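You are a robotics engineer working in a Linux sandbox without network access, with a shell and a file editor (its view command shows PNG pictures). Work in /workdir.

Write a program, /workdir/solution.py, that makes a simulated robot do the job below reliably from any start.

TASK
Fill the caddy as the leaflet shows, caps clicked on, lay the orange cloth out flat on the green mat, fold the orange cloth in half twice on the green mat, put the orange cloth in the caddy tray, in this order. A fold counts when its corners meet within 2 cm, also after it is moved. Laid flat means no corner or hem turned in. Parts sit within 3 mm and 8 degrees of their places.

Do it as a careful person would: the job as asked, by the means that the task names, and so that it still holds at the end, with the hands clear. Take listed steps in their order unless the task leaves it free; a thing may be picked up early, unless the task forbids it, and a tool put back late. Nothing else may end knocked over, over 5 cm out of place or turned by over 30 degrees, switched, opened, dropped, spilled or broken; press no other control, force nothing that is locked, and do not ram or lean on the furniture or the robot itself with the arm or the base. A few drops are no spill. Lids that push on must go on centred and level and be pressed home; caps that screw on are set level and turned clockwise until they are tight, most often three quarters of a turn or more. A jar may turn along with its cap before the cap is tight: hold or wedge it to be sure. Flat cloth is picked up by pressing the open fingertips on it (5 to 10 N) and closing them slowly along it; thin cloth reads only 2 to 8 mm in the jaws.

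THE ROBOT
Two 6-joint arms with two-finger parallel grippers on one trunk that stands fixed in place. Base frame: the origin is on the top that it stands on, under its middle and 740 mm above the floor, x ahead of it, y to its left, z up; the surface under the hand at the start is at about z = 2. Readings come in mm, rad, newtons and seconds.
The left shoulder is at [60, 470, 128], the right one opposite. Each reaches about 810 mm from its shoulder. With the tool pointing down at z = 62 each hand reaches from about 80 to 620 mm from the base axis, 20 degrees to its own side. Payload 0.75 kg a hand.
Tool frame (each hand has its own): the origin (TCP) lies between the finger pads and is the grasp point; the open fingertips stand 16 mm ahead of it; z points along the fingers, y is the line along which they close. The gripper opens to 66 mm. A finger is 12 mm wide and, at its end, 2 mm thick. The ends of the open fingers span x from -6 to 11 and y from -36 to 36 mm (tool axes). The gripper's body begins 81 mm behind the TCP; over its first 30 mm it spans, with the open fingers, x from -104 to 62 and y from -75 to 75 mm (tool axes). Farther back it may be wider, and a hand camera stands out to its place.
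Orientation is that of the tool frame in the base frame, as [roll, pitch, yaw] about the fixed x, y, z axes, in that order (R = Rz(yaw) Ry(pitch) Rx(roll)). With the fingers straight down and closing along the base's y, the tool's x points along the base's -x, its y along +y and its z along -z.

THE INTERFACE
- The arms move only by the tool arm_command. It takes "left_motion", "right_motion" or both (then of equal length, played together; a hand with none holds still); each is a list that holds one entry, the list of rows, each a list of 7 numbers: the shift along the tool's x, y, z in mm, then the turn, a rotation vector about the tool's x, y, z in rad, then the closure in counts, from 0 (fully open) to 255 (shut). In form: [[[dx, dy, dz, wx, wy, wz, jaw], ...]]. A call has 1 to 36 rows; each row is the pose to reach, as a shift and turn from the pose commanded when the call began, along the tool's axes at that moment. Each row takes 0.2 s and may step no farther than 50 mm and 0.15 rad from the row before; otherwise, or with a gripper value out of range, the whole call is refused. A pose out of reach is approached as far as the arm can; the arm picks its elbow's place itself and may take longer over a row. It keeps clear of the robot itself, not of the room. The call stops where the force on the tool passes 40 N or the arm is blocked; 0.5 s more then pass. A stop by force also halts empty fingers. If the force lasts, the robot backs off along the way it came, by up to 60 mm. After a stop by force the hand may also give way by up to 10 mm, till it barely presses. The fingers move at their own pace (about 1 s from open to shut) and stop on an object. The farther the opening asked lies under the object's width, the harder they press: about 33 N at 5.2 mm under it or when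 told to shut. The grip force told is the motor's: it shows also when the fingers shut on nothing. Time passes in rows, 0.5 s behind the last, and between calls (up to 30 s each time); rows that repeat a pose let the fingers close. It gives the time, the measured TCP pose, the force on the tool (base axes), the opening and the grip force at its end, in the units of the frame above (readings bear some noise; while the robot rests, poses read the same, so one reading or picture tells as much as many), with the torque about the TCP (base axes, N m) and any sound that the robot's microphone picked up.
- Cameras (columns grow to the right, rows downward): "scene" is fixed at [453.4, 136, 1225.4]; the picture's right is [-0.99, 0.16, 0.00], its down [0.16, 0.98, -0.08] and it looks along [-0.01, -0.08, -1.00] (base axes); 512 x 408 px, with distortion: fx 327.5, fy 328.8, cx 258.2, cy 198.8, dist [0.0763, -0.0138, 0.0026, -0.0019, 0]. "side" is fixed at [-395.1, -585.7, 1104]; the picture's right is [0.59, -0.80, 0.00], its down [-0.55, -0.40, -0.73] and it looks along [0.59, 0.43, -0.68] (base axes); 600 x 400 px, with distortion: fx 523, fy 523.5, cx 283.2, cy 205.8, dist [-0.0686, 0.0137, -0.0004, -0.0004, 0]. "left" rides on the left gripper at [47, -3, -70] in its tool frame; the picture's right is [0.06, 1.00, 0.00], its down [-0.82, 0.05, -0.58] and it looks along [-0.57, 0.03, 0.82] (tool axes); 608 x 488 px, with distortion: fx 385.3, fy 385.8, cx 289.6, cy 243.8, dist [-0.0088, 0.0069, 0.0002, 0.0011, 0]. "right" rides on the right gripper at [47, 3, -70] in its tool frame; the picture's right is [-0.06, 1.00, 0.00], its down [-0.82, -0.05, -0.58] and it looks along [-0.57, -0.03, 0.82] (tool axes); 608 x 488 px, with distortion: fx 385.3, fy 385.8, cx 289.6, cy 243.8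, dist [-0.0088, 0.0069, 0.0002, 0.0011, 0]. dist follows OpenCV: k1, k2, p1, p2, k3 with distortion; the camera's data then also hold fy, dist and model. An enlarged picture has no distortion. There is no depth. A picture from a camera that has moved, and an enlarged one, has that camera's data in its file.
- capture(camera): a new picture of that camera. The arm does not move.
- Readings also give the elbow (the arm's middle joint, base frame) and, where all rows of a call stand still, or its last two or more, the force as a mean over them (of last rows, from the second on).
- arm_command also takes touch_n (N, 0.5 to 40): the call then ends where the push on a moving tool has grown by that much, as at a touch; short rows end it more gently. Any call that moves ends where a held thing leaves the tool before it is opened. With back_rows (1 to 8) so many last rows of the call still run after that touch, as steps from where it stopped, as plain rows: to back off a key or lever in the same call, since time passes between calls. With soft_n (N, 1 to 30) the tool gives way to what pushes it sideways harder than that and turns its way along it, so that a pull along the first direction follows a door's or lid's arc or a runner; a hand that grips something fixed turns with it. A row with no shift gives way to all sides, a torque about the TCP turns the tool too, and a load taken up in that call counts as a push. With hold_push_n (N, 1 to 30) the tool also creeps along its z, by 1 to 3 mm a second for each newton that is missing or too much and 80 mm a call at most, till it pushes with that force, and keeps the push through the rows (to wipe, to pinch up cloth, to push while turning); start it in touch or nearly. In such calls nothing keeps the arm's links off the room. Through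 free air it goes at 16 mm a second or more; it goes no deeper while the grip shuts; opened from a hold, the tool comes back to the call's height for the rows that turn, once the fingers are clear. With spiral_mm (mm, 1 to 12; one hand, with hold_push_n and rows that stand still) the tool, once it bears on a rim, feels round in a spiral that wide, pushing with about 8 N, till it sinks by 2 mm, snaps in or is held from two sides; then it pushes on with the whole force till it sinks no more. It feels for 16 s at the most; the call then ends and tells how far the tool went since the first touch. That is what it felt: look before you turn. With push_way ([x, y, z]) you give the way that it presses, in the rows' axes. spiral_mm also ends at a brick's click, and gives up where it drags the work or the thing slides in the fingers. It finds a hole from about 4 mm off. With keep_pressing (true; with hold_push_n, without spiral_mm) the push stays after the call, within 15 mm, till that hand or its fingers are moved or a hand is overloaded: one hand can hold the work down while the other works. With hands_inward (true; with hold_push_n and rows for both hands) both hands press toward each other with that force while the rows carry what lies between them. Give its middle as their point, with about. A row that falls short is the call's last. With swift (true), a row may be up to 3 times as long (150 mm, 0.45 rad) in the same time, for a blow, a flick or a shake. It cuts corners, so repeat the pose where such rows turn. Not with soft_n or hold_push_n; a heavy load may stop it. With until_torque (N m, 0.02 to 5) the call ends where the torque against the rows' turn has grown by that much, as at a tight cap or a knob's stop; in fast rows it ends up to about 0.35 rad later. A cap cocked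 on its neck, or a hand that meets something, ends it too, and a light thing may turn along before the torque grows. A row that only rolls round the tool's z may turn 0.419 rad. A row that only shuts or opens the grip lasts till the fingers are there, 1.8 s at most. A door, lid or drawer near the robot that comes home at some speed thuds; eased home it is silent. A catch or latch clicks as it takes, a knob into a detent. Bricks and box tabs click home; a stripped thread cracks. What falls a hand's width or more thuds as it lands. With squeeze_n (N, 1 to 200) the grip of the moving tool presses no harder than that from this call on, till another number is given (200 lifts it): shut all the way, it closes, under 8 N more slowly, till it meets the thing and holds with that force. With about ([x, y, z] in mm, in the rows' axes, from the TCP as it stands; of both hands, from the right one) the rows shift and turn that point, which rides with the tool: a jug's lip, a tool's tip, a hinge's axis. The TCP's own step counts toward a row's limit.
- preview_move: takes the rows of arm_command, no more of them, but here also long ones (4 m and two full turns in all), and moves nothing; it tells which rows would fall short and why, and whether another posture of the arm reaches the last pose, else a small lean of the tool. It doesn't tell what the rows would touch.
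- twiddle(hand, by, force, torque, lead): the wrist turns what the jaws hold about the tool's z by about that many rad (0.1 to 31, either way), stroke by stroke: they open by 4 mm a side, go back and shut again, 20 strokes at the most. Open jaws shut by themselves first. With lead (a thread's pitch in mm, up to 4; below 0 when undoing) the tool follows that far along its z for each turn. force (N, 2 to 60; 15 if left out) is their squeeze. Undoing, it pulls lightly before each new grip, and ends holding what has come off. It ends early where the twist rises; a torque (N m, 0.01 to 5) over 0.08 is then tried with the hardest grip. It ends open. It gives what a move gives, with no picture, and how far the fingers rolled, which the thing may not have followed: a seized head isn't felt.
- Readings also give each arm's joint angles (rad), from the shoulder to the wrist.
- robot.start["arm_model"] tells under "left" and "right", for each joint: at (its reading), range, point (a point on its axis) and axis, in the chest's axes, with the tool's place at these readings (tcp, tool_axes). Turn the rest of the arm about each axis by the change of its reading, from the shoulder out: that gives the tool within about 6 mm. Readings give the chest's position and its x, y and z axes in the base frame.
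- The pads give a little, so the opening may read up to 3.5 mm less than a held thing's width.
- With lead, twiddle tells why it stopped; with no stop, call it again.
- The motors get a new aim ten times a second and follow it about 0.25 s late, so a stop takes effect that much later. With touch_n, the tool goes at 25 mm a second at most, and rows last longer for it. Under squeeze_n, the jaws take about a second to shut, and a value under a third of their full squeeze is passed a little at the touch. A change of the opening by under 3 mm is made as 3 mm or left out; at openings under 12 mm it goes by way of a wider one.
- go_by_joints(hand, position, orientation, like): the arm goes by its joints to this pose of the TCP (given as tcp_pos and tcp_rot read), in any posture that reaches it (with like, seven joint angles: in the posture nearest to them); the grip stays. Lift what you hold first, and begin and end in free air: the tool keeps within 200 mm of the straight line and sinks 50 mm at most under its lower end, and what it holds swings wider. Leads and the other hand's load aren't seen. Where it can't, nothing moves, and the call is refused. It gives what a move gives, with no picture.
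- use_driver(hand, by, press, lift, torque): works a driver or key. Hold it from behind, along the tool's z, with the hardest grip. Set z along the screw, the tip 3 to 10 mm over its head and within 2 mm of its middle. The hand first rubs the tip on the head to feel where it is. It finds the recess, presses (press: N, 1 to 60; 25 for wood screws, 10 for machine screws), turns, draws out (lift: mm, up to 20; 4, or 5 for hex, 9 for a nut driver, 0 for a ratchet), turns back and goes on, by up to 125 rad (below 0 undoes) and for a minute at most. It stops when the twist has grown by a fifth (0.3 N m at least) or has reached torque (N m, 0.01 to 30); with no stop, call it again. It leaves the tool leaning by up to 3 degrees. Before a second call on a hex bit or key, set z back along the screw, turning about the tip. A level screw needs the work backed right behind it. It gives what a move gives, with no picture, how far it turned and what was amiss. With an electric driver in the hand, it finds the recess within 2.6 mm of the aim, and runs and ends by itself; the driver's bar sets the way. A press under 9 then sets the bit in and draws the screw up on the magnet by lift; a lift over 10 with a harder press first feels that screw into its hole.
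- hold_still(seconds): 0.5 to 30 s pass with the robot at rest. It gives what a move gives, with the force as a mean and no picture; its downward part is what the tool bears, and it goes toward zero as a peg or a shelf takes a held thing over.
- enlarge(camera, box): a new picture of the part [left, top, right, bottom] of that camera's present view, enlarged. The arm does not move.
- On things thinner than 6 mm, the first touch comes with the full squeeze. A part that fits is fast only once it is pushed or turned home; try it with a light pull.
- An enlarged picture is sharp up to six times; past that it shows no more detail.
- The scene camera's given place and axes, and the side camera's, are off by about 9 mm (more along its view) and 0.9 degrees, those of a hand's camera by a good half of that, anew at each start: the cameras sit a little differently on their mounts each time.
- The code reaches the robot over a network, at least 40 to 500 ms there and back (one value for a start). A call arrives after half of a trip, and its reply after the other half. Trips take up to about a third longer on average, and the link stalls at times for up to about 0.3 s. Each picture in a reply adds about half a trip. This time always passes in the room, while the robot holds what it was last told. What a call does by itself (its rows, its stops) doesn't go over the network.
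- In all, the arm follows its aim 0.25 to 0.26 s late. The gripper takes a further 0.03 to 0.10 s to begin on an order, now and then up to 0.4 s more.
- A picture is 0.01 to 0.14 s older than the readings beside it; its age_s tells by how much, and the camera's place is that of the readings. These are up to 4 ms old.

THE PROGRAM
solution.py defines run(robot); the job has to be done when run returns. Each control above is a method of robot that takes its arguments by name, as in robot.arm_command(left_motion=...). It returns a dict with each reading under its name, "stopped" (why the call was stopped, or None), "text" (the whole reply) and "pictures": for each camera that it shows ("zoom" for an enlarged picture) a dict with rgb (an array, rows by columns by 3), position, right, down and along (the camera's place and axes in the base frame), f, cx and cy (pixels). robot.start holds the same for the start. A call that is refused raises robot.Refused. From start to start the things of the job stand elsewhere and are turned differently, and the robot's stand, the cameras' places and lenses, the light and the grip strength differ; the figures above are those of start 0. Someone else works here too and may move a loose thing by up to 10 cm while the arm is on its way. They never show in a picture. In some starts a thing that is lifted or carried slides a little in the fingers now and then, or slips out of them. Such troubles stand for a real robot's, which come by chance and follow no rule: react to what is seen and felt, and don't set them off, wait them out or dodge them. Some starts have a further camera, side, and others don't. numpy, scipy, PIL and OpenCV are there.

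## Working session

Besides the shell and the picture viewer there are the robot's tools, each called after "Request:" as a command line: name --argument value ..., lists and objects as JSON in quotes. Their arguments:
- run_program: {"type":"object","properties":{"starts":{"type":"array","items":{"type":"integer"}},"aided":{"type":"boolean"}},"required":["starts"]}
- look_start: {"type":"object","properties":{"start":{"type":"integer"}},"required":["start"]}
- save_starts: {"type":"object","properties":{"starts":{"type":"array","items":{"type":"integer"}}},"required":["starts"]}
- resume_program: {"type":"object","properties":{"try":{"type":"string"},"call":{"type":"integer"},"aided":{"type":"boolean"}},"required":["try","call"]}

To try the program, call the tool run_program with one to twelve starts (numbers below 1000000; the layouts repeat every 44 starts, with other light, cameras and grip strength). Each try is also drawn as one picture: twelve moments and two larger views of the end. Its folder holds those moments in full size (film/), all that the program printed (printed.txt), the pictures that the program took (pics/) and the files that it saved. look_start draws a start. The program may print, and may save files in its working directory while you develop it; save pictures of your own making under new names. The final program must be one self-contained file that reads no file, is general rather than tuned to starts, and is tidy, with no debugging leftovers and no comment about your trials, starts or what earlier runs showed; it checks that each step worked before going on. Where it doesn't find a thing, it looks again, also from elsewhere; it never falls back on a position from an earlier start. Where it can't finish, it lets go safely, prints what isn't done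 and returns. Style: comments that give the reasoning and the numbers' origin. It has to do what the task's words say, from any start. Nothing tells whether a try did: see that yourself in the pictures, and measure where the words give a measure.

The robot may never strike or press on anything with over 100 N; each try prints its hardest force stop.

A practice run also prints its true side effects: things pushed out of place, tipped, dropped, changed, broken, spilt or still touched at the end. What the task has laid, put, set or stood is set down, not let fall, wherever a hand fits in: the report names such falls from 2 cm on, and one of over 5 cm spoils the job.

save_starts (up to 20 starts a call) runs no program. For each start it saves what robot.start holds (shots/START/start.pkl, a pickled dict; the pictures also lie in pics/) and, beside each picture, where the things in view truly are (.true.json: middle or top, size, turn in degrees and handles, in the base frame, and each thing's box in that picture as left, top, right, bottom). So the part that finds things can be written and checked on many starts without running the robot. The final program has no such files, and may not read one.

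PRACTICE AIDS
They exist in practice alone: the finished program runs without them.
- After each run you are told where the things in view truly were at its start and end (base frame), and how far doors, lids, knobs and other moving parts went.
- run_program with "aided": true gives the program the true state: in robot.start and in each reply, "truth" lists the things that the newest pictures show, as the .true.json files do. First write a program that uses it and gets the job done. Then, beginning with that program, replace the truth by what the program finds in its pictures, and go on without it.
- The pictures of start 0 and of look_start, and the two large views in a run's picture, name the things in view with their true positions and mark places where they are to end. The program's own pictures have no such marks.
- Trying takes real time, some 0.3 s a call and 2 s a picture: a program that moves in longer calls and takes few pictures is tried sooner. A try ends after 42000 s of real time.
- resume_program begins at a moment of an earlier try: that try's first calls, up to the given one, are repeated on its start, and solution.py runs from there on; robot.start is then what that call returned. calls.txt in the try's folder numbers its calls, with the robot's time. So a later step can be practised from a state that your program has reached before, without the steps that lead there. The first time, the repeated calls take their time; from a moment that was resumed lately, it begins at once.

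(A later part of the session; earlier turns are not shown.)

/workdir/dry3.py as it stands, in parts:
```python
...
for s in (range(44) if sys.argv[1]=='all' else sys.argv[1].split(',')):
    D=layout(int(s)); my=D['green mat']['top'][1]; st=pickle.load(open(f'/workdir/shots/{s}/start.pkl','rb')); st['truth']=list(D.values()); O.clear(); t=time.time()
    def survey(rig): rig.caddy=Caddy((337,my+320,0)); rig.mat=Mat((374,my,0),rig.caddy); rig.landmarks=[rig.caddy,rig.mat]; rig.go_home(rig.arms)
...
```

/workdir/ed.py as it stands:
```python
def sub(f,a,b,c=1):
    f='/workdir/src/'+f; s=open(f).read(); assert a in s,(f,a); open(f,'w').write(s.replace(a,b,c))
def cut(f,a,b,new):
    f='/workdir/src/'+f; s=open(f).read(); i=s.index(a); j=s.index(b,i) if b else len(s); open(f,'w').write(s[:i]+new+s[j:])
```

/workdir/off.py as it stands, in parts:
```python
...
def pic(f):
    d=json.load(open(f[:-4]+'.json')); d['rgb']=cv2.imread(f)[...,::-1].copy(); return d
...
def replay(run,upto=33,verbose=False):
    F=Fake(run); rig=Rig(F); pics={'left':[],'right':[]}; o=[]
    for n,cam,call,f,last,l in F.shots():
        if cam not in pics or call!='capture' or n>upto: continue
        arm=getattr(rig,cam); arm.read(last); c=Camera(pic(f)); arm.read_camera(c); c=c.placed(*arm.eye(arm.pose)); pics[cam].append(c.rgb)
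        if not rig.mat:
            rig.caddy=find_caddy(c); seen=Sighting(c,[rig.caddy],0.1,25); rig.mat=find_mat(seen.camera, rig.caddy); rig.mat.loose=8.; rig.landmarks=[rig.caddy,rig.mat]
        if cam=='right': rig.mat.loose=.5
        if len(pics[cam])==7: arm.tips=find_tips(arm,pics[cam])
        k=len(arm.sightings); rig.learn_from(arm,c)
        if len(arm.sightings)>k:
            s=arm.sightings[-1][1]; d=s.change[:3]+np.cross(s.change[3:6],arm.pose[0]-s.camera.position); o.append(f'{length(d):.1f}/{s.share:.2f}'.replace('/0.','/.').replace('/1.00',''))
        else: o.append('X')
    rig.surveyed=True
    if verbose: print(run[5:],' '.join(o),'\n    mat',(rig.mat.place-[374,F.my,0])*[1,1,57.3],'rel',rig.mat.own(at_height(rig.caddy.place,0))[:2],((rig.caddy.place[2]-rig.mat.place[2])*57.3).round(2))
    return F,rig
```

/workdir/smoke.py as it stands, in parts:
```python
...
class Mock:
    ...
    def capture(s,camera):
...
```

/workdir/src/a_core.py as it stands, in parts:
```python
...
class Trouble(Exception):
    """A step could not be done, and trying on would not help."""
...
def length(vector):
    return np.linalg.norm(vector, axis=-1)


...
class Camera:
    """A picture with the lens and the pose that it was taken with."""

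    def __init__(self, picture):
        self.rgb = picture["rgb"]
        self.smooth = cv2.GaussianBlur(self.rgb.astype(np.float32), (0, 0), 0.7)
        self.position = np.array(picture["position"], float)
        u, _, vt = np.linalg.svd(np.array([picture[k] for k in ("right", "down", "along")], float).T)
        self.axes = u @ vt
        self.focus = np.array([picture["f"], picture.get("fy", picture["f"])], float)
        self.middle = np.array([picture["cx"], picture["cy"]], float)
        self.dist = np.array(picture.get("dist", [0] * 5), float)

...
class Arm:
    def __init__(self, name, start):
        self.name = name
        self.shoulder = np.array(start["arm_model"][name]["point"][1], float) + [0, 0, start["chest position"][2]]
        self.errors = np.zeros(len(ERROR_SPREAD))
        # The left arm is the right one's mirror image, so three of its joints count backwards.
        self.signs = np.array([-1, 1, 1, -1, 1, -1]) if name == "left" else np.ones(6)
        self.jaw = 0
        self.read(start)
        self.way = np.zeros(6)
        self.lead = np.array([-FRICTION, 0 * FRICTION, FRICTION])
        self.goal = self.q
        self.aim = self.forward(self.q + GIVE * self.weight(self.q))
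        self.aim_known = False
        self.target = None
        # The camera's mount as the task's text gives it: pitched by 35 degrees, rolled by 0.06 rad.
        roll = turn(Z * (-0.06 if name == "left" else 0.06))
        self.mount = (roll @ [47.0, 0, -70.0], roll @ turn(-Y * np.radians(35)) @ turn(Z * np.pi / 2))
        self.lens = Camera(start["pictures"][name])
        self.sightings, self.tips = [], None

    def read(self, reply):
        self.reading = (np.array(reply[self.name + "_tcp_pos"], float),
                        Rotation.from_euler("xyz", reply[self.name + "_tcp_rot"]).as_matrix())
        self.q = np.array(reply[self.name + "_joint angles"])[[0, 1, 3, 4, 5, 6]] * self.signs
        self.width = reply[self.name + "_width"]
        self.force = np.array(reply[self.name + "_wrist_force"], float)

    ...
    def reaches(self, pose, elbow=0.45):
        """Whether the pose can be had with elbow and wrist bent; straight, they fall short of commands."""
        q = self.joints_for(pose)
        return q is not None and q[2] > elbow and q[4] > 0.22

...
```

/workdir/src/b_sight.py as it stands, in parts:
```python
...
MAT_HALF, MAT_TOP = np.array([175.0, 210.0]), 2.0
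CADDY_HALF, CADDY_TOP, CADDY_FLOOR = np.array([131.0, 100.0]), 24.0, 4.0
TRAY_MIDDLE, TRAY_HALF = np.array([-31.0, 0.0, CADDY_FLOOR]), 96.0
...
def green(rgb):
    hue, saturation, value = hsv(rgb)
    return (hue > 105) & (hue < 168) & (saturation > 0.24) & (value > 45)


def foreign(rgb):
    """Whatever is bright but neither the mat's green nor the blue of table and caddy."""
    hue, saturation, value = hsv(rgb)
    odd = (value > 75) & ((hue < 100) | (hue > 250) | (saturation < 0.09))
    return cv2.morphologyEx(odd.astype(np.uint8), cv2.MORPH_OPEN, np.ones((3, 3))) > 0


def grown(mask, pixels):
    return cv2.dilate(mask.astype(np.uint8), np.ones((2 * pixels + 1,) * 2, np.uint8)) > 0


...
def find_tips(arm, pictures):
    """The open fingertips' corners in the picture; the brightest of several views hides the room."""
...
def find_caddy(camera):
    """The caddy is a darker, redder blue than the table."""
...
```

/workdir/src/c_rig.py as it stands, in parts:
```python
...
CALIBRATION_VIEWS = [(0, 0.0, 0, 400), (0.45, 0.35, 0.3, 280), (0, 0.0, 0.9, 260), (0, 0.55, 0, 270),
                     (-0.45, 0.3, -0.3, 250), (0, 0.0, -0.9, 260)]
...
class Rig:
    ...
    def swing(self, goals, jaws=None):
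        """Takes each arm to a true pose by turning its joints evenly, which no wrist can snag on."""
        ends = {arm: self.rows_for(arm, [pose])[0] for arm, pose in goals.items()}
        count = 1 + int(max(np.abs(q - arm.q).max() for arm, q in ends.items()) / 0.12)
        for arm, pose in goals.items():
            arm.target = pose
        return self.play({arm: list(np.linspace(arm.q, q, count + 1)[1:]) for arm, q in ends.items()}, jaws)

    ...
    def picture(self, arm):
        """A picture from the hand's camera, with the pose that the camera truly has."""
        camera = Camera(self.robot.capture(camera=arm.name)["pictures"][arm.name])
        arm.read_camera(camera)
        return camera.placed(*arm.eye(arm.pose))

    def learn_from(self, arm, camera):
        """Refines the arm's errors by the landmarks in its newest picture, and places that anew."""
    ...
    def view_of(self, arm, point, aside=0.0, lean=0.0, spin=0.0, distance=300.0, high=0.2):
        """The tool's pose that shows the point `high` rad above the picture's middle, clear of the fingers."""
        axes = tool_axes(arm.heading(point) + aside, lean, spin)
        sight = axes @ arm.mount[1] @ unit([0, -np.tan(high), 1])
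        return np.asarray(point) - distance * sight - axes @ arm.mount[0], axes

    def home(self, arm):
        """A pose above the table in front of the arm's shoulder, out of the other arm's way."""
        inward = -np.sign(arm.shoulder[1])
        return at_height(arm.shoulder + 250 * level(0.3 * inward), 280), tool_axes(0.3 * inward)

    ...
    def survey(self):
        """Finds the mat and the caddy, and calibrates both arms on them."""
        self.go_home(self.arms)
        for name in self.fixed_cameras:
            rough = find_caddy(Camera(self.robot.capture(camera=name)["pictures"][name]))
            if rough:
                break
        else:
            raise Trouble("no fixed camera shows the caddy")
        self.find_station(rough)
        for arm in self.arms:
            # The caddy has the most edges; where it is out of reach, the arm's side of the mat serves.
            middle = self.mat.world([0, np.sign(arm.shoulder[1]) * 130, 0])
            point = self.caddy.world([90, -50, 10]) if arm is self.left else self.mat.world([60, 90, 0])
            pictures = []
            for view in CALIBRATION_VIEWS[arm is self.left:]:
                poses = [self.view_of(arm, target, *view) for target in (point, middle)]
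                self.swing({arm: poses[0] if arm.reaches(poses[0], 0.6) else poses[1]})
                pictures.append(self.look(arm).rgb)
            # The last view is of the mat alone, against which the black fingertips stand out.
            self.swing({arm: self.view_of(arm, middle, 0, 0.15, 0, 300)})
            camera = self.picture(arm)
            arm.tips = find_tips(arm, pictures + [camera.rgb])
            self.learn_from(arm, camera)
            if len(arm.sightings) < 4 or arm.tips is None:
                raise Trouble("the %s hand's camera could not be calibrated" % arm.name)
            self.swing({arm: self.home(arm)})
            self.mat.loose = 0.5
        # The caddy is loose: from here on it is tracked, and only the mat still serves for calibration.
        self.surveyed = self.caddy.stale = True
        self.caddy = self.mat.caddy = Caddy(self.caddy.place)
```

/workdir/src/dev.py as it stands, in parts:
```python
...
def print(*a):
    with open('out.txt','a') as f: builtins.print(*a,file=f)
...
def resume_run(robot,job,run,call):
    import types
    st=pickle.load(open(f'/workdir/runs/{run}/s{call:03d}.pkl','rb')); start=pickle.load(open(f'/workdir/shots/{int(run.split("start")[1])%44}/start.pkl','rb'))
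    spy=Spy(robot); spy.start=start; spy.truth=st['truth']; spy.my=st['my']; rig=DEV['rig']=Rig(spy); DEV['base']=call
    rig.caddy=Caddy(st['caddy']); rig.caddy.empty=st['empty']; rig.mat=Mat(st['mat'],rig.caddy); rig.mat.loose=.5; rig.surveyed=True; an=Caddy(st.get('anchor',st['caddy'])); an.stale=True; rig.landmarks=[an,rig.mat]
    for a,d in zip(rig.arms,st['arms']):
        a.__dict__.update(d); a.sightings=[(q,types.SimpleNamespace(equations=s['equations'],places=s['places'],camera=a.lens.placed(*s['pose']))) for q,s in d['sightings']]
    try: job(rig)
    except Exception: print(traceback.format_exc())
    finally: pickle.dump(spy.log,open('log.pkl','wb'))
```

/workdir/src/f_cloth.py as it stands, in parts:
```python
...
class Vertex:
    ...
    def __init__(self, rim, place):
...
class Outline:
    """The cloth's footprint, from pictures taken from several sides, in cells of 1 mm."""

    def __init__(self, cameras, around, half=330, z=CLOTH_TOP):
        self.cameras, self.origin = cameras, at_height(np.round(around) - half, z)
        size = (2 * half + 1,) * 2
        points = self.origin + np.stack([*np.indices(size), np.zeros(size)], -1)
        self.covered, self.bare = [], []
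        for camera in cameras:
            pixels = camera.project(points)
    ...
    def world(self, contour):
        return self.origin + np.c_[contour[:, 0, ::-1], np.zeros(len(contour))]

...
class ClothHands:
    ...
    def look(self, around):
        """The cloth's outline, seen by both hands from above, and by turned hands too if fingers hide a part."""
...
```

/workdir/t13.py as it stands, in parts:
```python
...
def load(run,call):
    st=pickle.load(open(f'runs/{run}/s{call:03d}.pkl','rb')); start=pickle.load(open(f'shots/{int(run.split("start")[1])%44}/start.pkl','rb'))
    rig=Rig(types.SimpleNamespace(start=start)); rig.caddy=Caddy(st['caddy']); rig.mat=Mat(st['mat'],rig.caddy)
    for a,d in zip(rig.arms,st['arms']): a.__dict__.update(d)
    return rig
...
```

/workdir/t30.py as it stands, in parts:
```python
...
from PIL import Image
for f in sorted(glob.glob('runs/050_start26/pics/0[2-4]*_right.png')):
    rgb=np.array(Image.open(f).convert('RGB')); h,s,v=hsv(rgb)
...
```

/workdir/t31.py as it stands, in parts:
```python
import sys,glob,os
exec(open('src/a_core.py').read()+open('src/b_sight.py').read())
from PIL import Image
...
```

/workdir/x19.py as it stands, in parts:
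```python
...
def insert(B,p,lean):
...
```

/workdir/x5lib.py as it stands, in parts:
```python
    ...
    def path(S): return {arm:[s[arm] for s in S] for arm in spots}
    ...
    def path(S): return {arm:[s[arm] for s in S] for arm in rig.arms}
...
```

View /workdir/v/a.png

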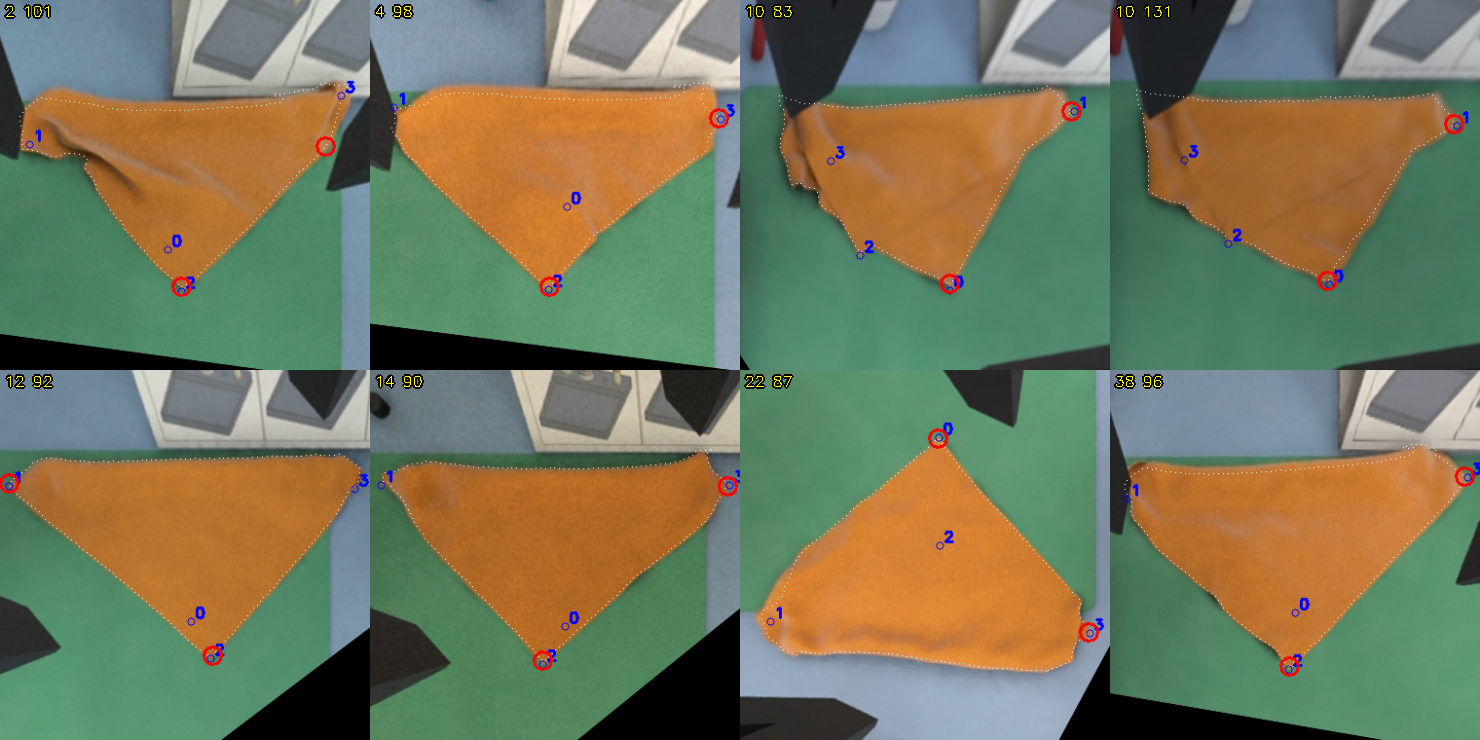

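```bash
cd /workdir && cp src/f_cloth.py f_cloth_v3.py
cat > /tmp/e.py <<'E'
import sys; sys.path.insert(0,'/workdir')
from ed import *
# white balance
sub('a_core.py','''    def __init__(self, picture):
        self.rgb = picture["rgb"]
''','''    def __init__(self, picture, gains=None):
        self.rgb = picture["rgb"] if gains is None else np.minimum(picture["rgb"] * gains, 255).round().astype(np.uint8)
''')
sub('a_core.py','self.sightings, self.tips = [], None','self.sightings, self.tips, self.gains = [], None, None')
sub('b_sight.py','''def foreign(rgb):''','''def white_balance(rgb):
    """Gains for red, green and blue that take a camera's colour cast out; None if it doesn't show the mat.

    None of them is under 1, so that what is overexposed stays white.
    """
    mat = rgb[~grown(~green(rgb), 3)]
    if len(mat) < 1500:
        return None
    gains = MAT_COLOUR / np.median(mat, 0)
    return gains / gains.min()


def foreign(rgb):''')
sub('b_sight.py','''CADDY_HALF, CADDY_TOP, CADDY_FLOOR =''','''MAT_COLOUR = np.array([0.59, 1.0, 0.74])
CADDY_HALF, CADDY_TOP, CADDY_FLOOR =''')
sub('c_rig.py','''        camera = Camera(self.robot.capture(camera=arm.name)["pictures"][arm.name])
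''','''        picture = self.robot.capture(camera=arm.name)["pictures"][arm.name]
        if arm.gains is None:
            arm.gains = white_balance(picture["rgb"])
        camera = Camera(picture, arm.gains)
''')
sub('c_rig.py','''            rough = find_caddy(Camera(self.robot.capture(camera=name)["pictures"][name]))
''','''            picture = self.robot.capture(camera=name)["pictures"][name]
            rough = find_caddy(Camera(picture, white_balance(picture["rgb"])))
''')
cut('c_rig.py','''            pictures = []
            for view in CALIBRATION_VIEWS[arm''','''            self.swing({arm: self.home(arm)})
            self.mat.loose''','''            pictures = []
            for target in (point, middle, self.mat.world([0, 0, 0])):
                for view in CALIBRATION_VIEWS[len(arm.sightings) == 1:]:
                    poses = [self.view_of(arm, place, *view) for place in (target, middle)]
                    self.swing({arm: poses[0] if arm.reaches(poses[0], 0.6) else poses[1]})
                    pictures.append(self.look(arm).rgb)
                # The last view is of the mat alone, against which the black fingertips stand out.
                self.swing({arm: self.view_of(arm, middle, 0, 0.15, 0, 300)})
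                camera = self.picture(arm)
                arm.tips = find_tips(arm, pictures + [camera.rgb])
                self.learn_from(arm, camera)
                if len(arm.sightings) >= 5 and arm.tips is not None:
                    break
            else:
                raise Trouble("the %s hand's camera could not be calibrated" % arm.name)
''')
sub('dev.py',"a.__dict__.update(d);","a.__dict__.update(d); a.gains=d.get('gains');")
sub('../off.py',"arm.read(last); c=Camera(pic(f));","arm.read(last); p=pic(f); arm.gains=white_balance(p['rgb']) if arm.gains is None else arm.gains; c=Camera(p,arm.gains);")
E
python3 /tmp/e.py; cat > t32.py <<'E'
from off import *
for r in ['runs/050_start26','runs/050_start38','runs/050_start7']: replay(r,34,True)
for s in range(48):
    st=pickle.load(open(f'shots/{s}/start.pkl','rb')); o=[]
    for n in ('scene','side'):
        if n in st['pictures']:
            p=st['pictures'][n]; g=white_balance(p['rgb']); c=find_caddy(Camera(p,g)); c0=find_caddy(Camera(p))
            o.append('%s%s%s'%('g' if g is not None else '-', 'c' if c else '-', '' if c and c0 and length((c.place-c0.place)[:2])<8 else '!'))
    print(s,','.join(o),end=' | ')
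E
python3 t32.py 2>&1 | head -30; cat dry4.py
```

```text
050_start26 14.1/.98 5.1/.98 2.1 0.7/.97 0.1 0.7/.97 0.3/.99 9.4 5.6/.99 4.0/.98 3.4/.98 0.4 1.3 0.6 
    mat [6.5 6.4 0.6] rel [-37.  320.6] 0.06
050_start38 11.6 5.9 6.6 0.8 0.1 0.3/.99 0.7 14.1/.95 3.1/.97 1.3 2.6/.99 0.9/.96 0.7/.94 0.6 
    mat [ 3.1 -1.7  0. ] rel [-37.1 320.7] 0.07
050_start7 22.6/.98 3.6 1.6/.99 0.8 0.7 1.0/.96 0.5 7.7 3.1/.98 4.8 2.8 0.5 1.4 0.7 
    mat [0.  4.  0.4] rel [-37.  320.8] 0.05
0 gc,gc | 1 gc,gc | 2 gc,gc | 3 gc,gc | 4 gc,gc | 5 gc,gc | 6 gc,gc | 7 gc,gc | 8 gc,g-! | 9 gc,gc | 10 gc,gc! | 11 gc,gc | 12 gc,gc | 13 gc,gc | 14 gc,gc | 15 gc,gc | 16 gc,gc | 17 gc,gc | 18 gc,gc | 19 gc,gc | 20 gc,gc | 21 gc,gc | 22 gc,gc | 23 gc,gc | 24 gc,gc | 25 gc,gc | 26 gc,gc | 27 gc,gc | 28 gc,gc | 29 gc,gc | 30 gc,gc | 31 gc!,gc | 32 gc,gc | 33 gc,gc! | 34 gc,gc | 35 gc,gc | 36 gc,gc | 37 gc,gc | 38 gc,gc | 39 gc,gc | 40 gc,gc | 41 gc,gc | 42 gc,gc | 43 gc,gc! | 44 gc,gc | 45 gc,gc | 46 gc,gc! | 47 gc,gc | """kinematic dry run of the cloth work on synthetic pictures: python3 dry4.py [rims]"""
import sys,os,types,builtins,pickle,time,traceback
src=open('/workdir/solution.py').read(); G={}; exec(src,G); globals().update(G); print=builtins.print; G['print']=print
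os.makedirs('/tmp/dry',exist_ok=True); os.chdir('/tmp/dry'); S={}
def play(self,plans,jaws=None,free=True,**o):
    for arm,plan in plans.items():
        Q=np.array([arm.q]+list(plan)); st=np.abs(np.diff(Q,axis=0)).max(); arm.q=arm.goal=Q[-1]; g=[S['w'].gap(arm.truly(q)) for q in Q[1:]]
        if Q[1:,2].min()<.5 or np.abs(Q[1:,4]).min()<.2 or st>.35 or (min(g)<6 and S['tag'] not in('pinched','in')):
            print('  WARN',S['tag'],arm.name,(arm.truly(Q[1+np.argmin(g)])[0]).round(),'elbow %.2f pitch %.2f step %.2f gap %.0f'%(Q[1:,2].min(),np.abs(Q[1:,4]).min(),st,min(g)))
    from scipy.spatial import cKDTree
    n=len(next(iter(plans.values()))); d=999
    for k in range(n):
        P=[a.truly(plans[a][k] if a in plans else a.q) for a in self.arms]
        if length(P[0][0]-P[1][0])<400:
            P=[p[0]+HAND@p[1].T for p in P]; d=min(d,cKDTree(P[0]).query(P[1])[0].min())
    if d<15: print('  HANDS',S['tag'],round(d))
    return dict(stopped=None,text='')
def picture(s,a):
    c=a.lens.placed(*a.eye(a.pose)); im=np.zeros((488,608,3),np.uint8); im[:]=(70,150,90); cv2.fillPoly(im,[c.project(S['poly'][c.depth(S['poly'])>30]).astype(np.int32)],(220,130,40)); c.rgb=im; return c
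def send(s,rows,**k):
    for a,r in rows.items():
        if 'push_way' in k and abs((a.aim[1]@k['push_way'])[2])<.5: continue
    return dict(stopped=None,text='')
Arm.width=property(lambda s:2.,lambda s,v:None); Rig.play=play; Rig.send=send; Rig.fix_aim=lambda s,a:None; Rig.settle=lambda *a,**k:None; Rig.picture=picture; Rig.look=picture
def note(s,tag,o=None,pair=()):
    S['tag']=tag[:12]
    if pair: S['pair']=tag+' '+' '.join('c%d:%.0f/%.2f'%(np.argmin(length(S['C']-v.place)),length(S['C']-v.place).min(),v.belief) for v in pair)
ClothHands.note=note; ClothHands.shot=lambda s,t,*a:note(s,t)
def rect(c,u,a,b):
    v=np.cross(Z,u); K=[c+u*a/2*i+v*b/2*j for i,j in((1,1),(1,-1),(-1,-1),(-1,1),(1,1))]; return np.vstack([np.linspace(K[k],K[k+1],30) for k in range(4)])
def make(my):
    rig=Rig(types.SimpleNamespace(start=pickle.load(open('/workdir/shots/0/start.pkl','rb')),Refused=KeyError)); rig.caddy=Caddy((337,my+320,0)); rig.mat=Mat((374,my,0),rig.caddy)
    S['tag']='home'; w=S['w']=Folding(rig); rig.go_home(rig.arms); return rig,w
def attempt(name,f):
    S['tag']=name
    try: f()
    except Trouble as e: print("  TROUBLE",name,S["tag"],e,[f.lineno for f in traceback.extract_tb(e.__traceback__)],traceback.extract_tb(e.__traceback__)[-2].line[:90])
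if len(sys.argv)==1:
  for my in (-40,-90,-140):
    rig,w=make(my)
    for dx,a in ((0,0),(18,.12),(-18,-.12)):
        print(my,dx,a); S['poly']=rect(w.spot+dx*X,level(a),276,276); S['C']=S['poly'][:120:30]; o=w.look(w.spot)
        for sg in (1,-1): attempt('stroke%d'%sg,lambda:w.stroke(o,sg,36))
        attempt('fold1',lambda:w.fold_first(o)); attempt('letgo',w.let_go)
        attempt('lay',lambda:w.lay(o,w.plan_lay(o,w.vertices(o)))); attempt('trail',lambda:w.trail(o,w.vertices(o))); w.tried=[]; w.released=[]; w.led=None
else:
  for f,rim,V,area,C,tag in pickle.load(open('/workdir/cache_o.pkl','rb')):
    rig,w=make(round(pickle.load(open('/workdir/'+f,'rb'))['mat'][1]/50+.8)*50-40); S['poly']=rim; S['C']=C; S['pair']='trail'; o=w.look(rim.mean(0)); t=time.time(); vs=w.vertices(o)
    pp=area>22000 and w.plan_lay(o,vs); print(f[5:-4].replace('_start',':'),area//1000,S['pair'],'%.1fs'%(time.time()-t) if time.time()-t>2 else '')
    attempt('go',lambda:w.lay(o,pp) if pp else w.trail(o,vs))
```

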